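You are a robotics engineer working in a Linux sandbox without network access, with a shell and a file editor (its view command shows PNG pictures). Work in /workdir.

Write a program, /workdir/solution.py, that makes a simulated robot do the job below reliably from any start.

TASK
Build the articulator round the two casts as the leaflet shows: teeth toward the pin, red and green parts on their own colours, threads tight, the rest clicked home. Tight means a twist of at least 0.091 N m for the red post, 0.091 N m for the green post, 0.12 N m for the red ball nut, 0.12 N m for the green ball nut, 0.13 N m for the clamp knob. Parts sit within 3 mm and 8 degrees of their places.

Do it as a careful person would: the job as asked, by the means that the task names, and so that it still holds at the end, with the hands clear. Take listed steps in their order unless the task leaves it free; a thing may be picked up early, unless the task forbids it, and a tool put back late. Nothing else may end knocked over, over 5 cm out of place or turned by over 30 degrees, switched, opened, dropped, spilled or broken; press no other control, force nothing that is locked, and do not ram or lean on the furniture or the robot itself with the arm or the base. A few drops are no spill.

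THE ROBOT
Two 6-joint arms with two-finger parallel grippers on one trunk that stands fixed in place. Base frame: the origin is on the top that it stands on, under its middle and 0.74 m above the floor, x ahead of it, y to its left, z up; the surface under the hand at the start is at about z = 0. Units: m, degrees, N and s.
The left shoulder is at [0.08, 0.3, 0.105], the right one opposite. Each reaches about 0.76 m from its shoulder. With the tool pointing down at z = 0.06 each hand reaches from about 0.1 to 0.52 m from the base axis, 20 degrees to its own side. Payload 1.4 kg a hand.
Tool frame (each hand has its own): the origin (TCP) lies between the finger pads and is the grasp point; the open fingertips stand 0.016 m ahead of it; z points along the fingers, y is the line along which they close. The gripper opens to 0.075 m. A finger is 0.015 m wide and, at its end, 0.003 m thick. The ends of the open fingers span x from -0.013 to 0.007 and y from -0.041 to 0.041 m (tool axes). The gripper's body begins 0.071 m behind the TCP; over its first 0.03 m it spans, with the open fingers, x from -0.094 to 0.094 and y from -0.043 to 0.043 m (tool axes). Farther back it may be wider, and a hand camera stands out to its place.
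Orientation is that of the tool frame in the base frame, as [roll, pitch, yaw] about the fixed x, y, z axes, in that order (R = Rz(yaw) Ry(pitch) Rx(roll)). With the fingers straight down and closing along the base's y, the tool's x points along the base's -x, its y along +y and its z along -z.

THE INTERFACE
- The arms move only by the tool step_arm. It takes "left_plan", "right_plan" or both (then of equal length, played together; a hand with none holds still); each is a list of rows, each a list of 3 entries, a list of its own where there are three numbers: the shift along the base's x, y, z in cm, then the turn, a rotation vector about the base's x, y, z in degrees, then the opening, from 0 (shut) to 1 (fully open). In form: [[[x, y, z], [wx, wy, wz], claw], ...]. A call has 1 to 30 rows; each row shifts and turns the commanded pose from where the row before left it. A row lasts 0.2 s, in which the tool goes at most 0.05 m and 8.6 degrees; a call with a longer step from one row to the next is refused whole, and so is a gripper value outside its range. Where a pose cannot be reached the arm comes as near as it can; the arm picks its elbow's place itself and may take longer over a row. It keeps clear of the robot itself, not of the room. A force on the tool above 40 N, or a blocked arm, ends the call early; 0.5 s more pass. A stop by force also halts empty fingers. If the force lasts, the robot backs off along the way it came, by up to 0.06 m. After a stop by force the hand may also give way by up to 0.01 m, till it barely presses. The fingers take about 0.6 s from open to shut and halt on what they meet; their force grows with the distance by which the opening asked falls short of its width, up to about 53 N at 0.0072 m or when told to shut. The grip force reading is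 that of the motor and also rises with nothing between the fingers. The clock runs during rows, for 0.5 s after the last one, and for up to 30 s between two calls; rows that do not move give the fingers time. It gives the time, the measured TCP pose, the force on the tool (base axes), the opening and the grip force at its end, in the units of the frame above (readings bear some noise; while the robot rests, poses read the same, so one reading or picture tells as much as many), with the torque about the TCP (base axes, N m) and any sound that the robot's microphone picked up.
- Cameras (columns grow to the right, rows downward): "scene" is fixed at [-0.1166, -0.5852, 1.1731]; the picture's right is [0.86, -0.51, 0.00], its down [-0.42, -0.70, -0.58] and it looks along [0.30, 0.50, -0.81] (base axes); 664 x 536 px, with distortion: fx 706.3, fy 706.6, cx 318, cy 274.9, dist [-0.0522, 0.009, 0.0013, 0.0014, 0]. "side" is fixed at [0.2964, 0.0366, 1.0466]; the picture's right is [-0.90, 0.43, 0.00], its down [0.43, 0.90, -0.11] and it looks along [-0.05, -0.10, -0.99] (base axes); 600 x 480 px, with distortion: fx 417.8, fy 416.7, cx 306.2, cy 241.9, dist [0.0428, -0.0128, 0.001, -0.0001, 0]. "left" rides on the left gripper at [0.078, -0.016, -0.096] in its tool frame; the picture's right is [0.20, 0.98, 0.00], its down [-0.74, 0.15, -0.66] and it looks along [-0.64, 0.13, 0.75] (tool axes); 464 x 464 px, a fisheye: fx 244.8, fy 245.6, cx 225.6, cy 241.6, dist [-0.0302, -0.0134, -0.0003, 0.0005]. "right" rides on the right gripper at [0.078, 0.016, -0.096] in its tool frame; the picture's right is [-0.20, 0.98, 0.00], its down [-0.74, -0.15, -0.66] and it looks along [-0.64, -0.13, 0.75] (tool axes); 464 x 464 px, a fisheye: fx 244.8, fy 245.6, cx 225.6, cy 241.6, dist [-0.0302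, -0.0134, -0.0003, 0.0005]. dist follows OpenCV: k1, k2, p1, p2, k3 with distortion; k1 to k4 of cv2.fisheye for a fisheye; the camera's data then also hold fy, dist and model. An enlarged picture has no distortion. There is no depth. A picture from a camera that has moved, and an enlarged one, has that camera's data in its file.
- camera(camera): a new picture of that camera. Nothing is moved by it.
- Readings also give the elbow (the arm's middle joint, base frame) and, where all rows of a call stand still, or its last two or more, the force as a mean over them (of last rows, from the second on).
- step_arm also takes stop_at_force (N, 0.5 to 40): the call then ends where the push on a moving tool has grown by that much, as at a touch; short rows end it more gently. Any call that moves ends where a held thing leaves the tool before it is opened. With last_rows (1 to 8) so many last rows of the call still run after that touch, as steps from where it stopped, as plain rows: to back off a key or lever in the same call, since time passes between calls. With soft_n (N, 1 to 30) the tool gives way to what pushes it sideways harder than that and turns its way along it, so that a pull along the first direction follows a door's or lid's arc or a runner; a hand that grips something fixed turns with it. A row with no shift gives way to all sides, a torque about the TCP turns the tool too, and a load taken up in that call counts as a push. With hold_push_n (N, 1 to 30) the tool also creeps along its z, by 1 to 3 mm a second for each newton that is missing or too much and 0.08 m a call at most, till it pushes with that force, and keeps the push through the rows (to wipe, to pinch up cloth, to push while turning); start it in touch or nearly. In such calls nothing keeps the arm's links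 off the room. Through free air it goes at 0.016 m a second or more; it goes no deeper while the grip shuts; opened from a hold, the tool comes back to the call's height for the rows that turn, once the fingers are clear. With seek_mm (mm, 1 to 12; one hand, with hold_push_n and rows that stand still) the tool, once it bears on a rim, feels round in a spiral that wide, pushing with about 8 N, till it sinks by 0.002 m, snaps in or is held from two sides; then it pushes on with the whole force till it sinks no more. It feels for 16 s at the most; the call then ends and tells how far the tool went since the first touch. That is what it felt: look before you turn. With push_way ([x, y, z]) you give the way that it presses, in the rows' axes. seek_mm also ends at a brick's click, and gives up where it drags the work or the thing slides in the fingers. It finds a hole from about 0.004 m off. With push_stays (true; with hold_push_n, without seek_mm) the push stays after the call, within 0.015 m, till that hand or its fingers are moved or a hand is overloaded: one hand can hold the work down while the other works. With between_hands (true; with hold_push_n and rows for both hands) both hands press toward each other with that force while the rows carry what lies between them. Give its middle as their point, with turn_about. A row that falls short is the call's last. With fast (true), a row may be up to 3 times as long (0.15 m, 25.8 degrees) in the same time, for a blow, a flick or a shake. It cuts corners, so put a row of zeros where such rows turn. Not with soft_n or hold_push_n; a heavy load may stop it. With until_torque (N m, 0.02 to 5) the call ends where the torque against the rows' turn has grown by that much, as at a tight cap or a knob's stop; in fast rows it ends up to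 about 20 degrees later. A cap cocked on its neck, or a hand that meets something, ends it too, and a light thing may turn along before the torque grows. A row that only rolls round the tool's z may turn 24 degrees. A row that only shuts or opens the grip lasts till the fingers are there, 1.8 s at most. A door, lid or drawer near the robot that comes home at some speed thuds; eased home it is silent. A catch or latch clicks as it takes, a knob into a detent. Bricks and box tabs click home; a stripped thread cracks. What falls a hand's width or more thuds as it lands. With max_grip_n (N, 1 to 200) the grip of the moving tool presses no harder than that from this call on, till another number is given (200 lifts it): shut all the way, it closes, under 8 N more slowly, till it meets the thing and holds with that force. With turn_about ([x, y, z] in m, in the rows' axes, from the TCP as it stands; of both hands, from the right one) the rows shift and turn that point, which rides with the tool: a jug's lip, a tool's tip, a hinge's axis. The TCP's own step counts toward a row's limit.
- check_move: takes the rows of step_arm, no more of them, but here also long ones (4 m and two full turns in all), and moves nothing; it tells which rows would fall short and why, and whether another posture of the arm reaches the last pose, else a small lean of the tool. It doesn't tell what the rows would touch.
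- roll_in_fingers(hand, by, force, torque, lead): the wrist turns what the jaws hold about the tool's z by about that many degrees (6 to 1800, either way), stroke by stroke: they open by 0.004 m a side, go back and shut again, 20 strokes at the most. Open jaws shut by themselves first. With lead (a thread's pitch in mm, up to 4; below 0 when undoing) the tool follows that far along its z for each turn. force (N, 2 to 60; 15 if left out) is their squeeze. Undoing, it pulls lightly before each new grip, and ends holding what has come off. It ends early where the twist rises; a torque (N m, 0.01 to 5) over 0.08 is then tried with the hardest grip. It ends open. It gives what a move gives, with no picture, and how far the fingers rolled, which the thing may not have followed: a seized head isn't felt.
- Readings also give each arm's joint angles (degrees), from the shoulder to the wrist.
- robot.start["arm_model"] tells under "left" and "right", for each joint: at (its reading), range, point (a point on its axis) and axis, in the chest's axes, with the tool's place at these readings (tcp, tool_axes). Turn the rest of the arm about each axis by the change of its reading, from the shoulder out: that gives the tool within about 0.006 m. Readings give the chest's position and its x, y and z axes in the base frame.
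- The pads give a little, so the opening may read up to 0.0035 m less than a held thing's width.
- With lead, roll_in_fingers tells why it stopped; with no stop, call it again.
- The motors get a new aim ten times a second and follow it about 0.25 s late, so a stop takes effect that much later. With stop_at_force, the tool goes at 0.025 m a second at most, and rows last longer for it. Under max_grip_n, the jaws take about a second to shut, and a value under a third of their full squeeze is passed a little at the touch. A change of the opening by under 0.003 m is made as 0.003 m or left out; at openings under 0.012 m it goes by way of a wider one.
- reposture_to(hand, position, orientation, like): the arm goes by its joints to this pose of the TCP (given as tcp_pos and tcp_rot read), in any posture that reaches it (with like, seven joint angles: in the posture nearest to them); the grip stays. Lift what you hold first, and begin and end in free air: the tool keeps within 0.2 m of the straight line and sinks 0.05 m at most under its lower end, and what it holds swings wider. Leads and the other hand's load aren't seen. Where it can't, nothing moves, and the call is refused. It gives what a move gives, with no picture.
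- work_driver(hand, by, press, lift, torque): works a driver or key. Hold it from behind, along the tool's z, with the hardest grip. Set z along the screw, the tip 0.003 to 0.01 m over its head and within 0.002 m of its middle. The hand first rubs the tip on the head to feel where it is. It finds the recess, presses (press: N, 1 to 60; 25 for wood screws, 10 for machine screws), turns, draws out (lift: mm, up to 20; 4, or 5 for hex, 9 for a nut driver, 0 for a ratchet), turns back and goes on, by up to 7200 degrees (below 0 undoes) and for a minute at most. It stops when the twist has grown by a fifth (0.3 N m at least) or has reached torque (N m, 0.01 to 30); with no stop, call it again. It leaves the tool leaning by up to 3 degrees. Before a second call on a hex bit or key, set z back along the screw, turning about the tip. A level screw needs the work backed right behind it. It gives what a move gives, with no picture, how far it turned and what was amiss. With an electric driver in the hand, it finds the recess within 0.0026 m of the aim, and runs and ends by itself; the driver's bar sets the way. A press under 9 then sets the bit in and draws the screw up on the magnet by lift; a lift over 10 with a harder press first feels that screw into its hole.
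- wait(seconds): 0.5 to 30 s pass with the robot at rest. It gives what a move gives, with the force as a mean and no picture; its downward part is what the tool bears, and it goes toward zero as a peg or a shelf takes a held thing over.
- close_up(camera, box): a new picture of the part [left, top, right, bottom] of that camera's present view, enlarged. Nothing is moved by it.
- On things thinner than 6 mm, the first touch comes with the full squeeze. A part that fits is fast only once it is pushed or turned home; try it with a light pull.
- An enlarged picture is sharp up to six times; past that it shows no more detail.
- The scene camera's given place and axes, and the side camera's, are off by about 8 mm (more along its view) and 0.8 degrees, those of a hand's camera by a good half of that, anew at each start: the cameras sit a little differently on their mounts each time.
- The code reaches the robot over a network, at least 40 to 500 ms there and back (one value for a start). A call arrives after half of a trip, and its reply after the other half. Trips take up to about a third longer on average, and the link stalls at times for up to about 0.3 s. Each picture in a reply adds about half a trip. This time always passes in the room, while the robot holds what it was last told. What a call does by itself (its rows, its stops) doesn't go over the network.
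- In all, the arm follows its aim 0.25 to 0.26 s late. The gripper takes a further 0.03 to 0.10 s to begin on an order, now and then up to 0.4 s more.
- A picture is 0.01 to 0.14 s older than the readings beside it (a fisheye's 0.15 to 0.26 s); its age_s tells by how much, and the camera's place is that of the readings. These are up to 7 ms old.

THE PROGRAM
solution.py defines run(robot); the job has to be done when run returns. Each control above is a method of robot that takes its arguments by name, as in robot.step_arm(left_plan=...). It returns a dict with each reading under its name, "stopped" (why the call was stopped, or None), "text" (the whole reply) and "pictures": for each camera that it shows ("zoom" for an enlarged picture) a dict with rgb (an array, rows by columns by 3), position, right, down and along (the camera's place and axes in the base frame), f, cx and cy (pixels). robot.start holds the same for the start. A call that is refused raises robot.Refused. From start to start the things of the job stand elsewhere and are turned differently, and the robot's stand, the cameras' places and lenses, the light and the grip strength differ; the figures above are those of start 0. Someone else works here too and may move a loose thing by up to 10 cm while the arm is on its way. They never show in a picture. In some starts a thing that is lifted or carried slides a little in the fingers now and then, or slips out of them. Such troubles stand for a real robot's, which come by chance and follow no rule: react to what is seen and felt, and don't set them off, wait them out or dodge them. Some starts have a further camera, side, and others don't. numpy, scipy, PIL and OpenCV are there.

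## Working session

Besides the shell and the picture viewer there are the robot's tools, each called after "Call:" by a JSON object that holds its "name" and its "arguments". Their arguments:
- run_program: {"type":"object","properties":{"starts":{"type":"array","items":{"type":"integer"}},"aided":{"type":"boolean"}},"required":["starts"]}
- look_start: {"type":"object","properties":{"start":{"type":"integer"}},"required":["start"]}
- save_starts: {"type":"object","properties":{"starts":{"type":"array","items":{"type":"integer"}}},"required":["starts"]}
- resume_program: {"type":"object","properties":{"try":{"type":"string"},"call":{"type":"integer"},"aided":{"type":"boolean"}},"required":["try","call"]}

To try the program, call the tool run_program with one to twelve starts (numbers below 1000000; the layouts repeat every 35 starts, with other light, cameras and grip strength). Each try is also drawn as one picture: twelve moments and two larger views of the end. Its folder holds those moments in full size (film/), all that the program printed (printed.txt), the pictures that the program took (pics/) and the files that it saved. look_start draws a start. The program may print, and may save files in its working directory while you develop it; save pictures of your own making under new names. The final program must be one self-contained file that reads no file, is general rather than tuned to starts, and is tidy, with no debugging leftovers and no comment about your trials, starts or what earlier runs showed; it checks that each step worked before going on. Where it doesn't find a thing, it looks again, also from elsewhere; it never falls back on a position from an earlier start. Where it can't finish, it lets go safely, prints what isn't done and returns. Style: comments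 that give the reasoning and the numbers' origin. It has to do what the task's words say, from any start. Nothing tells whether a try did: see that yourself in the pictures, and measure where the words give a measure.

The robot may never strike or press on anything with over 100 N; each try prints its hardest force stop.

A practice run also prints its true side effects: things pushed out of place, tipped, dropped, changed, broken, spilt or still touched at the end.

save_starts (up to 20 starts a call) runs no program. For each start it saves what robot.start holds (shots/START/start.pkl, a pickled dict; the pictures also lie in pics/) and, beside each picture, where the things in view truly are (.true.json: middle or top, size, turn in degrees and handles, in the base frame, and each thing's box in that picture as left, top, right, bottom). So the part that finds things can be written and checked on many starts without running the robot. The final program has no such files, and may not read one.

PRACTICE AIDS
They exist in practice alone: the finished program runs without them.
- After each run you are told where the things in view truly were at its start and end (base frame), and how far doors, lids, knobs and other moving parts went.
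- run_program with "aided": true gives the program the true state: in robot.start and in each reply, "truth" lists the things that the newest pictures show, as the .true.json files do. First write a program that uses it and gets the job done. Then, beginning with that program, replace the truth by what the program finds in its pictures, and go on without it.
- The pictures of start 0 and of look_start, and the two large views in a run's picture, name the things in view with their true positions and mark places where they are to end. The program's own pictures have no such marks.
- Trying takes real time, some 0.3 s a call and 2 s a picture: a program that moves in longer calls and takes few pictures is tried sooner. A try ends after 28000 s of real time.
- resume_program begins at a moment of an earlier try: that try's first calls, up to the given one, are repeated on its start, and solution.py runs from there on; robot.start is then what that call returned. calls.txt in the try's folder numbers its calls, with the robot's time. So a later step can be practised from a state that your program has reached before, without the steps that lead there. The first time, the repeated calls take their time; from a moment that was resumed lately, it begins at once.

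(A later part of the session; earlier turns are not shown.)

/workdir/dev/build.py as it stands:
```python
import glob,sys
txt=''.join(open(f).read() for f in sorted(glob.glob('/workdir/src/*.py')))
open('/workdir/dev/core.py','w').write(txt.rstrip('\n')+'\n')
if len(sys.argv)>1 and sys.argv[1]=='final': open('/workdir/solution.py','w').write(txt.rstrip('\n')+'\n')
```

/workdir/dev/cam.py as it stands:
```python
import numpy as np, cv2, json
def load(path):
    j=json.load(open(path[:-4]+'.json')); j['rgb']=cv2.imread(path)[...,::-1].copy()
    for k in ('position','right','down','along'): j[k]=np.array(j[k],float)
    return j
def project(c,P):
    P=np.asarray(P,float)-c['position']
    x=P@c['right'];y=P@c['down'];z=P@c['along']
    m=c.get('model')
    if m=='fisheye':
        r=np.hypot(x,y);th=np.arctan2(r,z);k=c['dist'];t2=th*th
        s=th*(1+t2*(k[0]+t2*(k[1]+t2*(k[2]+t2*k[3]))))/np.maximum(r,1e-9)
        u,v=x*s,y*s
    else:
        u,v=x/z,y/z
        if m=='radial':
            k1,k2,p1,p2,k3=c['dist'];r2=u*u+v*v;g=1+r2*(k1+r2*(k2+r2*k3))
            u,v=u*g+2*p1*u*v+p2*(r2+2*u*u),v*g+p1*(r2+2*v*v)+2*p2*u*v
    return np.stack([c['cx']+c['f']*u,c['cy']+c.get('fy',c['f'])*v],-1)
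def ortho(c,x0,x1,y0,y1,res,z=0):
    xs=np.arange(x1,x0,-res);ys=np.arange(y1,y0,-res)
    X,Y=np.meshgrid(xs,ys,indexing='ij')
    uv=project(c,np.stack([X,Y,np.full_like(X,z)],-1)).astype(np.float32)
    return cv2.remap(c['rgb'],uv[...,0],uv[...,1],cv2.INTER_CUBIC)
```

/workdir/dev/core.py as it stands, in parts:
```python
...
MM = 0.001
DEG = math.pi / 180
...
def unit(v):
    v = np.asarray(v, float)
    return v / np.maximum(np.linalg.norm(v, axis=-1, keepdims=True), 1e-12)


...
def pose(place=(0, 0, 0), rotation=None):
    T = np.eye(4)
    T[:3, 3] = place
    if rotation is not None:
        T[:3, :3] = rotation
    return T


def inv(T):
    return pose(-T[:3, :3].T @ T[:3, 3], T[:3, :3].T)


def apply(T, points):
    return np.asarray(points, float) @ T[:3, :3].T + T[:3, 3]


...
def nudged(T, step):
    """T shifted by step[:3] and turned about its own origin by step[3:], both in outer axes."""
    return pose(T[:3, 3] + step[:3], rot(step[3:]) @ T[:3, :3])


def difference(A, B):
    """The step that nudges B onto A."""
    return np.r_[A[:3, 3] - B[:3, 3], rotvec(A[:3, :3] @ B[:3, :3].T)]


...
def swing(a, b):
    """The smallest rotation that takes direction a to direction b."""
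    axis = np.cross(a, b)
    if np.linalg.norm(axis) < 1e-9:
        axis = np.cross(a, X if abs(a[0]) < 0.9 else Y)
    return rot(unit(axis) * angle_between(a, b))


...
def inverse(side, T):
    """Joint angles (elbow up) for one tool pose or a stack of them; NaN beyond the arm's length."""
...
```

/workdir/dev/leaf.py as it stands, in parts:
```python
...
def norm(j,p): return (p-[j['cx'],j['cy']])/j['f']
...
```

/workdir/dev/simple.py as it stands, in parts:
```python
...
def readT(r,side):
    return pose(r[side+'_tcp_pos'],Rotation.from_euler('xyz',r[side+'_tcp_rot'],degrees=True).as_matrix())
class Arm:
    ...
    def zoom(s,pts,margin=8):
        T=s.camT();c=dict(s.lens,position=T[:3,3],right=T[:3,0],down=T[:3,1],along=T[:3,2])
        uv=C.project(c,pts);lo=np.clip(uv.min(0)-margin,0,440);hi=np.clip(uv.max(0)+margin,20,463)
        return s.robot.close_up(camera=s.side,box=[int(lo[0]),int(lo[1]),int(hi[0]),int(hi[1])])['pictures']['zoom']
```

View /workdir/tmp/m.png

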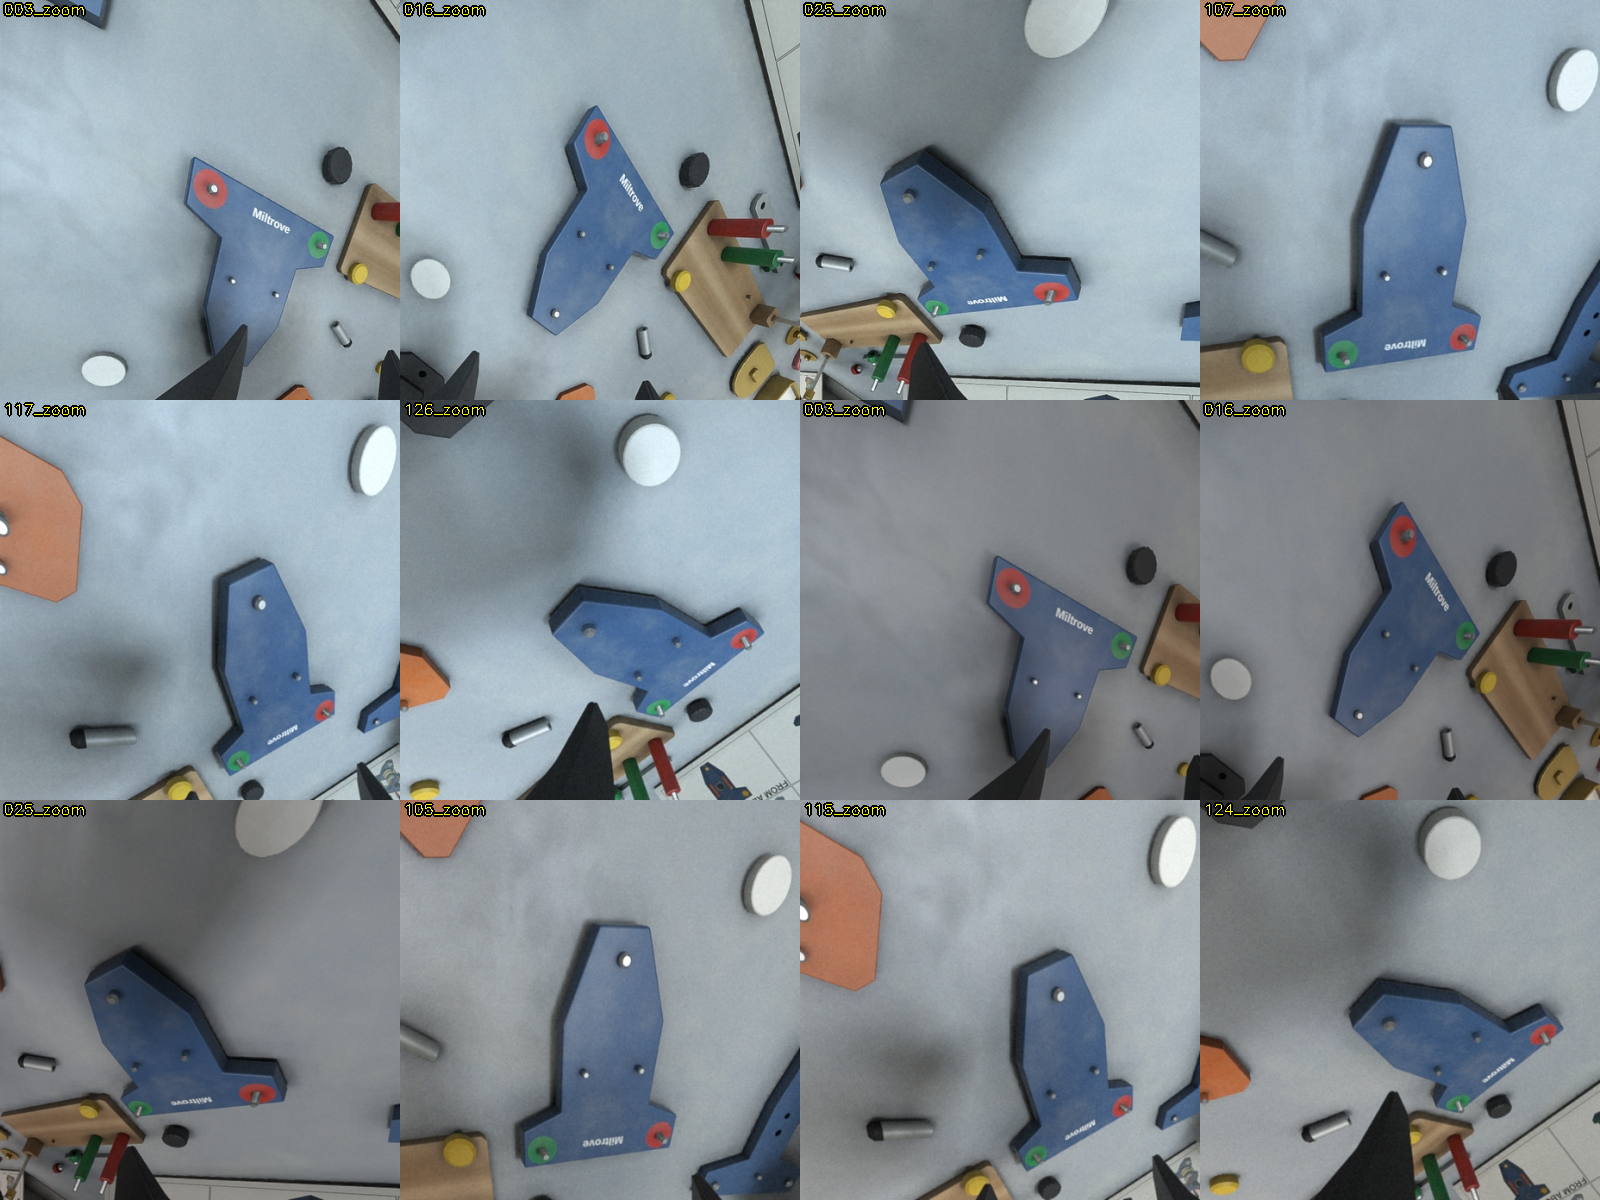

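```bash
cd /workdir; cat > src/30_shape.py <<'EOF'

# ======================================================================================
# Shapes: edges to look for in pictures, and convex pieces that hide things and collide.
# ======================================================================================

# Colour classes. NONE stands for whatever lies behind a part, ANY for a surface of no fixed look.
NONE, ANY, BLUE, RED, GREEN, ORANGE, YELLOW, WOOD, BLACK, WHITE, STEEL = range(11)
# Hue, its half width (degrees) and the least saturation of the painted classes, from close-ups.
PAINTS = {BLUE: (213, 24, 0.17), RED: (358, 16, 0.30), GREEN: (138, 32, 0.25),
          ORANGE: (19, 11, 0.33), YELLOW: (46, 12, 0.28), WOOD: (30, 14, 0.17)}
EDGE_STEP = 1.0                                         # mm between two samples of an edge


def mirrored(half):
    """A whole outline, anticlockwise, from its right half listed front to back."""
    return list(half) + [(-x, y) for x, y in reversed(half)]


def octagon(half_x, half_y, cut):
    return mirrored([(half_x - cut, -half_y), (half_x, cut - half_y), (half_x, half_y - cut),
                     (half_x - cut, half_y)])


def circle(radius, count):
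    angles = np.arange(count) * 2 * math.pi / count
    return radius * np.c_[np.cos(angles), np.sin(angles)]


def at_height(outline, z):
    return np.c_[np.asarray(outline, float), np.full(len(outline), z)]


class Shape:
    """Built in millimetres by the methods below, then turned to metres by finish()."""

    def __init__(self):
        self.points, self.tangents = [], []
        self.cones, self.balls = [], []                 # their outlines depend on the viewpoint
        self.corners, self.colours = [], []             # one entry for each convex piece

    def piece(self, corners, colour):
        self.corners.append(np.asarray(corners, float))
        self.colours.append(colour)

    def edge(self, a, b):
        length = np.linalg.norm(b - a)
        count = max(1, round(length / EDGE_STEP))
        self.points.append(a + np.outer((np.arange(count) + 0.5) / count, b - a))
        self.tangents.append(np.tile((b - a) / length, (count, 1)))

    def loop(self, corners):
        for a, b in zip(corners, np.roll(corners, -1, 0)):
            self.edge(a, b)

    def ring(self, radius, z, at=(0, 0)):
        around = circle(1, max(12, round(2 * math.pi * radius / EDGE_STEP)))
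        self.points.append(at_height(around * radius + at, z))
        self.tangents.append(at_height(around[:, ::-1] * (-1, 1), 0))

    def slab(self, outline, low, high, colour, convex=None, top=None):
        """An upright prism. convex lists corner numbers that cut a hollow outline into convex
        pieces; top is the outline of the upper face where the walls lean."""
        under, over = at_height(outline, low), at_height(outline if top is None else top, high)
        self.loop(under)
        self.loop(over)
        for a, b in zip(under, over):
            self.edge(a, b)
        for numbers in convex or [list(range(len(outline)))]:
            self.piece(np.r_[under[numbers], over[numbers]], colour)

    def lathe(self, profile, colour, at=(0, 0)):
        """A convex solid of revolution through the (radius, z) points of profile."""
        for radius, z in profile:
            self.ring(radius, z, at)
        self.cones += [(*at, *a, *b) for a, b in zip(profile, profile[1:])]
        sides = 20 if max(radius for radius, _ in profile) > 5 else 10
        self.piece(np.vstack([at_height(circle(radius, sides) + at, z) for radius, z in profile]), colour)

    def peg(self, radius, low, high, at=(0, 0), colour=STEEL, chamfer=1.0):
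        self.lathe([(radius, low), (radius, high - chamfer), (radius - chamfer, high)], colour, at)

    def ball(self, radius, z, colour):
        self.balls.append((0, 0, z, radius))
        self.piece(np.vstack([at_height(circle(radius * math.cos(a), 12), z + radius * math.sin(a))
                              for a in np.radians([-75, -45, -15, 15, 45, 75])]), colour)

    def spot(self, radius, z, at=(0, 0), colour=ANY):
        """A painted disc or the mouth of a hole in a level face."""
        self.ring(radius, z, at)
        self.piece(np.vstack([at_height(circle(radius, 12) + at, z + d) for d in (-0.05, 0.05)]), colour)

    def finish(self):
        self.points = np.vstack(self.points) * MM
        self.tangents = np.vstack(self.tangents)
        self.cones = np.reshape(self.cones, (-1, 6)) * MM
        self.balls = np.reshape(self.balls, (-1, 4)) * MM
        self.corners = [corners * MM for corners in self.corners]
        self.colours = np.array(self.colours)
        planes = []
        for corners in self.corners:
            faces = ConvexHull(corners).equations
            planes.append(faces[np.unique(faces.round(5) + 0.0, axis=0, return_index=True)[1]])
        self.planes = np.vstack(planes).astype(np.float32)
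        self.first_plane = np.cumsum([0] + [len(p) for p in planes[:-1]])
        everything = np.vstack(self.corners)
        self.hull = everything[ConvexHull(everything).vertices]
        self.low, self.high = everything.min(0), everything.max(0)
        self.middle = (self.low + self.high) / 2
        self.radius = np.linalg.norm(self.hull - self.middle, axis=1).max()
        return self

    def outline(self, eye):
        """Points and directions of all edges, with the limbs of round pieces as seen from eye."""
        points, tangents = [self.points], [self.tangents]
        for x, y, r0, z0, r1, z1 in self.cones:
            slope = (r1 - r0) / (z1 - z0)
            cosine = (r0 + slope * (eye[2] - z0)) / max(math.hypot(eye[0] - x, eye[1] - y), 1e-9)
            count = round(abs(z1 - z0) / (EDGE_STEP * MM))
            if abs(cosine) < 1 and count > 1:
                for sign in (-1, 1):
                    angle = math.atan2(eye[1] - y, eye[0] - x) + sign * math.acos(cosine)
                    c, s = math.cos(angle), math.sin(angle)
                    a, b = np.array([[x + r0 * c, y + r0 * s, z0], [x + r1 * c, y + r1 * s, z1]])
                    points.append(a + np.outer((np.arange(count) + 0.5) / count, b - a))
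                    tangents.append(np.tile(unit(b - a), (count, 1)))
        for *centre, radius in self.balls:
            sight = eye - centre
            sine = radius / np.linalg.norm(sight)
            axes, around = swing(Z, unit(sight)), circle(1, 36)
            points.append(centre + radius * at_height(around * math.sqrt(1 - sine ** 2), sine) @ axes.T)
            tangents.append(at_height(around[:, ::-1] * (-1, 1), 0) @ axes.T)
        return np.vstack(points), np.vstack(tangents)

    def cast(self, eye, rays):
        """For each ray eye + t * ray, the t at which it first meets the shape (or inf), and the piece."""
        closing = self.planes[:, :3] @ rays.T.astype(np.float32)
        closing[closing == 0] = 1e-12
        t = -(self.planes[:, :3] @ eye + self.planes[:, 3]).astype(np.float32)[:, None] / closing
        enter = np.maximum.reduceat(np.where(closing < 0, t, -np.inf), self.first_plane)
        leave = np.minimum.reduceat(np.where(closing > 0, t, np.inf), self.first_plane)
        enter[(enter >= leave) | (enter < 0)] = np.inf
        return enter.min(0), enter.argmin(0)

    def distance(self, points):
        """Signed distance of points from the shape; it errs on the near side beyond corners."""
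        heights = self.planes[:, :3] @ points.T.astype(np.float32) + self.planes[:, 3:]
        return np.maximum.reduceat(heights, self.first_plane).min(0)

EOF
cat > src/32_parts.py <<'EOF'

# The parts, measured in enlarged pictures. Each has z up as it sits in the finished articulator,
# its origin in its lowest face, x toward the green side and y toward the hinge.

def lower_frame():
    s = Shape()
    s.slab(mirrored([(16, -80), (36, -30), (36, 28), (64, 40), (64, 70)]), 0, 15, BLUE,
           convex=[[0, 1, 2, 7, 8, 9], [2, 3, 4, 5, 6, 7]])
    for x, colour in ((-50, RED), (50, GREEN)):
        s.spot(11.5, 15, (x, 56), colour)
        s.peg(3, 15, 27, (x, 56))
        s.peg(2.5, 15, 22, (x * 0.42, 0))
    s.peg(4, 15, 21, (0, -64), chamfer=1.5)
    return s.finish()

EOF
cat > src/40_view.py <<'EOF'

# ======================================================================================
# Pictures, and fitting shapes to them by their edges.
# ======================================================================================

def ramp(value, low, high):
    return np.clip((value - low) / (high - low), 0, 1)


def sample(image, u, v):
    """Bilinear samples of an image at two equally shaped 2-D arrays of pixel places."""
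    return cv2.remap(image, u.astype(np.float32), v.astype(np.float32), cv2.INTER_LINEAR,
                     borderMode=cv2.BORDER_REPLICATE)


def neutral_colour(rgb):
    """The colour that this camera gives to grey: the bench fills most of a whole picture."""
    pixels = rgb.reshape(-1, 3)[::7].astype(float)
    pixels = pixels[pixels.mean(1) > np.percentile(pixels.mean(1), 55)]
    return np.median(pixels / pixels.mean(1, keepdims=True), 0)


class Node:
    """A pose that a fit may change, held to its first value by the standard deviations in spread
    (three shifts, three turns, or their whole covariance). Without spread it is fixed."""

    def __init__(self, T, spread=None):
        self.T = self.prior = T
        self.information = None
        if spread is not None:
            spread = np.asarray(spread, float)
            self.information = np.diag(spread ** -2.0) if spread.ndim == 1 else np.linalg.inv(spread)
        self.covariance = None


def chained(nodes):
    T = np.eye(4)
    for node in nodes:
        T = T @ node.T
    return T


class Body:
    """A shape at the end of a chain of nodes. One that is not sought only hides others."""

    def __init__(self, shape, *nodes, sought=True):
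        self.shape, self.nodes, self.sought = shape, nodes, sought

    @property
    def T(self):
        return chained(self.nodes)


class View:
    """A picture without distortion, from a camera at the end of a chain of nodes."""

    def __init__(self, rgb, focal, centre, nodes, neutral):
        self.focal, self.centre, self.nodes = focal, np.asarray(centre, float), nodes
        self.size = np.array(rgb.shape[1::-1])
        self.image = cv2.GaussianBlur(rgb.astype(np.float32), (0, 0), 0.7) / np.float32(neutral)
        self.maps = {}

    @property
    def T(self):
        return chained(self.nodes)

    def project(self, points):
        local = apply(inv(self.T), points)
        return self.centre + self.focal * local[..., :2] / np.maximum(local[..., 2:], 1e-3)

    def rays(self, pixels):
        """Directions through pixels, scaled to unit depth."""
        flat = (np.asarray(pixels) - self.centre) / self.focal
        return np.concatenate([flat, np.ones_like(flat[..., :1])], -1) @ self.T[:3, :3].T

    def on_level(self, pixels, z):
        rays, eye = self.rays(pixels), self.T[:3, 3]
        return eye + rays * ((z - eye[2]) / np.minimum(rays[..., 2:], -1e-6))

    def shows(self, pixels, border=3):
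        return ((pixels >= border) & (pixels < self.size - 1 - border)).all(-1)

    def likeness(self, colour):
        """How well each pixel suits a colour class, from 0 to 1."""
        if not self.maps:
            hue, saturation, value = cv2.split(cv2.cvtColor(self.image, cv2.COLOR_RGB2HSV))
            # Grain gives dark pixels a false colour, so their saturation counts for less.
            self.maps["hsv"] = hue, saturation * value / (value + 10), value
        if colour not in self.maps:
            hue, saturation, value = self.maps["hsv"]
            if colour in PAINTS:
                middle, width, least = PAINTS[colour]
                off = np.abs((hue - middle + 180) % 360 - 180)
                like = ramp(off, 1.5 * width, 0.8 * width) * ramp(saturation, 0.7 * least, 1.3 * least)
            elif colour in (BLACK, WHITE, STEEL):
                like = ramp(saturation, 0.34, 0.18)
            else:
                like = np.ones_like(hue)
            self.maps[colour] = like.astype(np.float32)
        return self.maps[colour]


def first_hit(bodies, eye, rays):
    """Depth, colour class and body number of what each ray meets first."""
    depth = np.full(len(rays), np.inf)
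    colour, number = np.full(len(rays), NONE), np.full(len(rays), -1)
    directions = unit(rays)
    for n, body in enumerate(bodies):
        T, shape = body.T, body.shape
        middle = apply(T, shape.middle) - eye
        near = np.flatnonzero(middle @ middle - (directions @ middle) ** 2 < shape.radius ** 2)
        if len(near):
            t, piece = shape.cast((eye - T[:3, 3]) @ T[:3, :3], rays[near] @ T[:3, :3])
            nearer = t < depth[near]
            which = near[nearer]
            depth[which], colour[which], number[which] = t[nearer], shape.colours[piece[nearer]], n
    return depth, colour, number


class Edges:
    """Samples, a few pixels apart, of the edges of one body that a view should show."""

    BESIDE = 2.5                                        # px: past the blur of an edge

    def __init__(self, view, body, bodies, spacing=5.0):
        self.view, self.body = view, body
        T, camera = body.T, view.T
        eye = camera[:3, 3]
        points, tangents = body.shape.outline((eye - T[:3, 3]) @ T[:3, :3])
        world = apply(T, points)
        pixels = view.project(world)
        along = view.project(world + tangents @ T[:3, :3].T * EDGE_STEP * MM) - pixels
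        length = np.linalg.norm(along, axis=1)
        depth = (world - eye) @ camera[:3, 2]
        keep = np.diff(np.floor(np.cumsum(np.minimum(length, spacing)) / spacing), prepend=0) > 0
        keep = np.flatnonzero(keep & view.shows(pixels) & (depth > 0.02))
        met = first_hit(bodies, eye, view.rays(pixels[keep]))[0]
        keep = keep[met > depth[keep] - 0.7 * MM]
        self.points, self.pixels = points[keep], pixels[keep]
        self.normals = unit(along[keep][:, ::-1] * (1, -1))
        beside = np.r_[self.pixels - self.BESIDE * self.normals, self.pixels + self.BESIDE * self.normals]
        met, colour, number = (a.reshape(2, -1) for a in first_hit(bodies, eye, view.rays(beside)))
        self.colours = colour
        # Where only the shading changes, the light may well hide the edge.
        self.plain = (colour[0] != colour[1]) | (np.abs(np.diff(np.minimum(met, 9), axis=0)[0]) > 6 * MM)

    def measure(self, reach):
        """Keeps the three best steps in the picture along each normal, within reach pixels."""
        view, count = self.view, len(self.points)
        if not count:
            self.offsets = self.quality = np.zeros((0, 3))
            return
        steps = np.arange(-reach - 2, reach + 3)
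        u, v = (self.pixels[:, k, None] + self.normals[:, k, None] * steps for k in (0, 1))
        du, dv = -1.5 * self.normals[:, 1:], 1.5 * self.normals[:, :1]
        before, profile, after = (sample(view.image, u + k * du, v + k * dv) for k in (-1, 0, 1))
        sideways = np.linalg.norm(after - before, axis=2)[:, 1:-1] * 2 / 3
        profile = (before + profile + after) / 3
        slope = np.linalg.norm(profile[:, 2:] - profile[:, :-2], axis=2)
        contrast = slope / (profile[:, 1:-1].mean(2) + 30)
        quality = contrast ** 2 / (contrast ** 2 + 0.09 ** 2)       # grain alone gives about 0.03
        quality *= ramp(sideways / (slope + 1e-6), 1.0, 0.45)
        u, v = u[:, 1:-1], v[:, 1:-1]
        for side, sign in ((0, -1), (1, 1)):
            du, dv = (sign * self.BESIDE * self.normals[:, k, None] for k in (0, 1))
            own, other = self.colours[side], self.colours[1 - side]
            for colour in set(own.tolist()) - {NONE, ANY}:
                rows = own == colour
                quality[rows] *= 0.15 + 0.85 * sample(view.likeness(colour), (u + du)[rows], (v + dv)[rows])
                rows &= other == NONE
                if colour in PAINTS and rows.any():                 # an outline has that paint on one side only
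                    quality[rows] *= 1 - 0.7 * sample(view.likeness(colour), (u - du)[rows], (v - dv)[rows])
        left, here, right = slope[:, :-2], slope[:, 1:-1], slope[:, 2:]
        quality = quality[:, 1:-1] * ((here >= left) & (here > right))
        offsets = steps[2:-2] + 0.5 * (right - left) / np.maximum(2 * here - left - right, 1e-6)
        best = np.argsort(-quality * np.exp(-0.5 * (steps[2:-2] / reach) ** 2), 1)[:, :3]
        self.quality = np.take_along_axis(quality, best, 1)
        self.offsets = np.take_along_axis(offsets, best, 1).clip(-reach - 1, reach + 1)

    def misses(self, tolerance):
        """For the present poses: world points, their misses in pixels, and how far to trust these."""
        world = apply(self.body.T, self.points)
        moved = ((self.view.project(world) - self.pixels) * self.normals).sum(1)
        misses = self.offsets - moved[:, None]
        trust = self.quality / (1 + (misses / tolerance) ** 2) ** 2
        best = trust.argmax(1)[:, None]
        return world, np.take_along_axis(misses, best, 1)[:, 0], np.take_along_axis(trust, best, 1)[:, 0]

    def support(self, tolerance=2.0):
        """How much of the edges that must show was found, and how much there is of them."""
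        weight = np.where(self.plain, 1.0, 0.25)
        return weight @ self.misses(tolerance)[2], weight.sum()


def fit(scenes, reach=12, rounds=None):
    """Moves the free nodes till the bodies' edges lie on those in the pictures. scenes lists pairs
    of a view and its bodies. Returns, for each sought body's shape and last node, the share of its
    edges that was found and the number of samples."""
    free = []
    for view, bodies in scenes:
        for nodes in [view.nodes] + [body.nodes for body in bodies]:
            free += [n for n in nodes if n.information is not None and n not in free]
    column = {node: 6 * k for k, node in enumerate(free)}
    reaches = [reach]
    while reaches[-1] > 4:
        reaches.append(max(4, reaches[-1] // 2))
    for reach in rounds or reaches + [3]:
        sets = [Edges(view, body, bodies, 5.0 if reach < 10 else 7.0)
                for view, bodies in scenes for body in bodies if body.sought]
        for edges in sets:
            edges.measure(reach)
        for tolerance in (0.8 * reach, 0.55 * reach, 0.4 * reach, 0.4 * reach) if free else ():
            normal, pull = np.zeros((6 * len(free),) * 2), np.zeros(6 * len(free))
            for node, k in column.items():
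                normal[k:k + 6, k:k + 6] = node.information
                pull[k:k + 6] = node.information @ difference(node.prior, node.T)
            for edges in sets:
                if len(edges.points):
                    world, miss, trust = edges.misses(tolerance)
                    rows = pixel_motion(edges, world, column)
                    # Neighbouring samples err alike, so each counts as if it were good to a pixel at best.
                    weighted = rows.T * (trust * np.where(edges.plain, 1, 0.6) / max(1, 0.5 * tolerance) ** 2)
                    normal += weighted @ rows
                    pull += weighted @ miss
            covariance = np.linalg.inv(normal)
            step = covariance @ pull
            for node, k in column.items():
                node.T, node.covariance = nudged(node.T, step[k:k + 6]), covariance[k:k + 6, k:k + 6]
    totals = {}
    for edges in sets:
        key = edges.body.nodes[-1]
        totals[key] = totals.get(key, 0) + np.array(edges.support())
    return {key: (found / max(count, 1), count) for key, (found, count) in totals.items()}


def pixel_motion(edges, world, column):
    """How far each edge sample moves along its normal for a nudge of each free node."""
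    camera = edges.view.T
    local = apply(inv(camera), world)
    across = (edges.normals * local[:, :2]).sum(1) / local[:, 2]
    gradient = (np.c_[edges.normals, -across] * (edges.view.focal / local[:, 2:])) @ camera[:3, :3].T
    rows = np.zeros((len(world), 6 * len(column)))
    for nodes, sign in ((edges.body.nodes, 1), (edges.view.nodes, -1)):
        outer = np.eye(4)
        for node in nodes:
            inner = outer @ node.T
            if node in column:
                k = column[node]
                rows[:, k:k + 3] += sign * gradient @ outer[:3, :3]
                rows[:, k + 3:k + 6] += sign * np.cross(world - inner[:3, 3], gradient) @ outer[:3, :3]
            outer = inner
    return rows

EOF
python3 dev/build.py
cat > dev/dbg.py <<'EOF'
from core import *
import pickle
np.set_printoptions(precision=2,suppress=True,linewidth=200)
def picT(p):
    R=np.c_[p['right'],p['down'],p['along']];u,_,v=np.linalg.svd(R);return pose(p['position'],u@v)
def mkview(p,nodes=None,neutral=None):
    return View(p['rgb'],p['f'],(p['cx'],p['cy']),nodes or (Node(picT(p)),),neutral_colour(p['rgb']) if neutral is None else neutral)
def overlay(view,bodies,scale=2,all_=False,text=None):
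    im=cv2.resize(np.clip(view.image,0,255).astype(np.uint8)[...,::-1],None,fx=scale,fy=scale,interpolation=cv2.INTER_CUBIC)
    for b in bodies:
        if not(b.sought or all_): continue
        e=Edges(view,b,bodies,4.0);e.measure(3)
        if not len(e.points): continue
        tr=e.misses(2.0)[2]
        for p,t,pl in zip(e.pixels,tr,e.plain):
            c=(0,255,0) if t>0.4 else ((0,0,255) if pl else (0,200,255))
            cv2.circle(im,tuple(int(round(x*8)) for x in (p+0.5)*scale-0.5),8,c,-1,cv2.LINE_AA,3)
    if text: cv2.putText(im,text,(3,16),0,0.55,(0,0,0),3);cv2.putText(im,text,(3,16),0,0.55,(255,255,255),1)
    return im
def sheet(ims,cols,path='/workdir/tmp/m.png',size=None):
    if size: ims=[cv2.resize(i,None,fx=size/max(i.shape[:2]),fy=size/max(i.shape[:2]),interpolation=cv2.INTER_AREA) for i in ims]
    h=max(i.shape[0] for i in ims);w=max(i.shape[1] for i in ims)
    ims=[cv2.copyMakeBorder(i,0,h-i.shape[0],0,w-i.shape[1],0) for i in ims]
    while len(ims)%cols: ims.append(ims[0]*0)
    cv2.imwrite(path,np.vstack([np.hstack(ims[i:i+cols]) for i in range(0,len(ims),cols)]))
EOF
cat > dev/cal1.py <<'EOF'
import sys,time; sys.path.insert(0,'/workdir/dev')
from dbg import *
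from simple import readT
sh=lower_frame();ims=[];out=[]
for s in (28,63):
    L=pickle.load(open(f'/workdir/runs/007_start{s}/log.pkl','rb'))
    for i,l in enumerate(L):
        t0=time.time()
        F=l['F']@pose([0,0.005,0]);T0=picT(l['pic'])
        cam=Node(T0,[.008]*3+[4*DEG]*3);v=mkview(l['pic'],(cam,));fr=Node(F);b=Body(sh,fr)
        # coarse: shift by blue-mask correlation
        m=np.zeros(v.size[::-1],np.float32)
        for c in sh.corners[:2]: cv2.fillConvexPoly(m,cv2.convexHull(v.project(apply(F,c)).astype(np.int32)),1)
        like=cv2.copyMakeBorder(v.likeness(BLUE)-0.3,60,60,60,60,cv2.BORDER_CONSTANT,value=0)
        r=cv2.matchTemplate(like,m,cv2.TM_CCORR);dy,dx=np.array(np.unravel_index(r.argmax(),r.shape))-60
        p=v.project(F[:3,3]);cam.T=pose(T0[:3,3],swing(unit(v.rays(p+[dx,dy])),unit(v.rays(p)))@T0[:3,:3])
        res=fit([(v,[b])],rounds=[24,16,10,6,4,3,3])[fr]
        out.append(dict(s=s,side=l['side'],q=inverse(l['side'],readT(l['r'],l['side'])),q0=l['q0'],qc=l['qc'],tool=readT(l['r'],l['side']),T0=T0,T=cam.T,cov=cam.covariance,score=res[0],force=l['r'][l['side']+'_wrist_force']))
        if i%9==0:
            d=difference(cam.T,T0);print(s,l['side'],i,'%.2f %d'%res,d[:3]/MM,d[3:]/DEG,np.sqrt(np.diag(cam.covariance))/np.r_[[MM]*3,[DEG]*3],'%.2fs'%(time.time()-t0))
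        if i in(0,8,39,47) and s==28: ims.append(overlay(v,[b],1.7))
sheet(ims,2);pickle.dump(out,open('/workdir/tmp/cal1.pkl','wb'))
print(np.sort([o['score'] for o in out])[:20])
EOF
python3 dev/cal1.py
```

```text
28 left 0 0.61 275 [-4.04 -9.95 12.65] [ 0.76 -3.92 -4.03] [1.93 1.57 0.96 0.38 0.42 0.1 ] 0.07s
28 left 9 0.65 168 [-9.38  4.64  5.02] [-1.29 -2.22 -5.83] [3.42 2.61 1.77 0.55 0.75 0.17] 0.04s
28 left 18 0.65 321 [-13.5    0.39   3.39] [ 0.75 -3.54 -4.96] [1.52 1.19 1.05 0.21 0.29 0.08] 0.05s
28 left 27 0.65 312 [-12.81  -0.15  -0.7 ] [ 0.69 -3.36 -4.61] [1.46 2.25 1.09 0.44 0.27 0.08] 0.05s
28 right 36 0.49 210 [-9.13 -2.64 -0.24] [ 0.26  1.28 -3.68] [1.92 1.42 1.61 0.2  0.19 0.22] 0.04s
28 right 45 0.49 213 [-6.33 -8.53 -7.48] [-0.02  0.37 -2.82] [0.9  1.2  1.15 0.17 0.17 0.21] 0.04s
28 right 54 0.53 252 [ -8.25 -10.4   -1.46] [-1.52  1.16 -3.5 ] [1.13 0.58 0.83 0.14 0.14 0.15] 0.05s
28 right 63 0.56 309 [-6.14  2.57 -2.22] [-1.04  0.22 -3.68] [0.54 0.74 0.83 0.17 0.17 0.07] 0.05s
63 left 0 0.59 277 [-4.64 -8.09  7.29] [ 0.84 -3.45 -3.82] [1.85 1.54 0.96 0.38 0.41 0.1 ] 0.05s
63 left 9 0.61 168 [-9.2  -2.07  4.68] [ 0.14 -1.91 -5.02] [3.45 2.88 1.84 0.6  0.76 0.19] 0.04s
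63 left 18 0.63 332 [-13.76  -0.3   -0.51] [ 1.06 -3.85 -4.58] [1.38 1.14 0.99 0.2  0.27 0.08] 0.05s
63 left 27 0.57 292 [-11.34  -1.2   -4.21] [ 1.21 -3.33 -4.38] [1.41 2.48 1.21 0.49 0.27 0.09] 0.05s
63 right 36 0.48 214 [-10.49  -3.43   3.36] [ 0.34  1.35 -3.48] [2.03 1.52 1.73 0.2  0.2  0.23] 0.04s
63 right 45 0.50 209 [-7.68 -9.6  -1.36] [-0.23  0.42 -2.36] [0.93 1.22 1.18 0.17 0.17 0.21] 0.05s
63 right 54 0.52 248 [ -7.72 -10.65   3.14] [-1.56  1.22 -3.25] [1.22 0.6  0.85 0.15 0.15 0.16] 0.05s
63 right 63 0.53 305 [-6.35 -0.09  1.27] [-0.73  0.27 -3.31] [0.57 0.77 0.86 0.18 0.18 0.08] 0.05s
[0.41 0.43 0.43 0.46 0.46 0.46 0.46 0.46 0.46 0.46 0.47 0.47 0.47 0.47 0.47 0.48 0.48 0.48 0.48 0.48]
```

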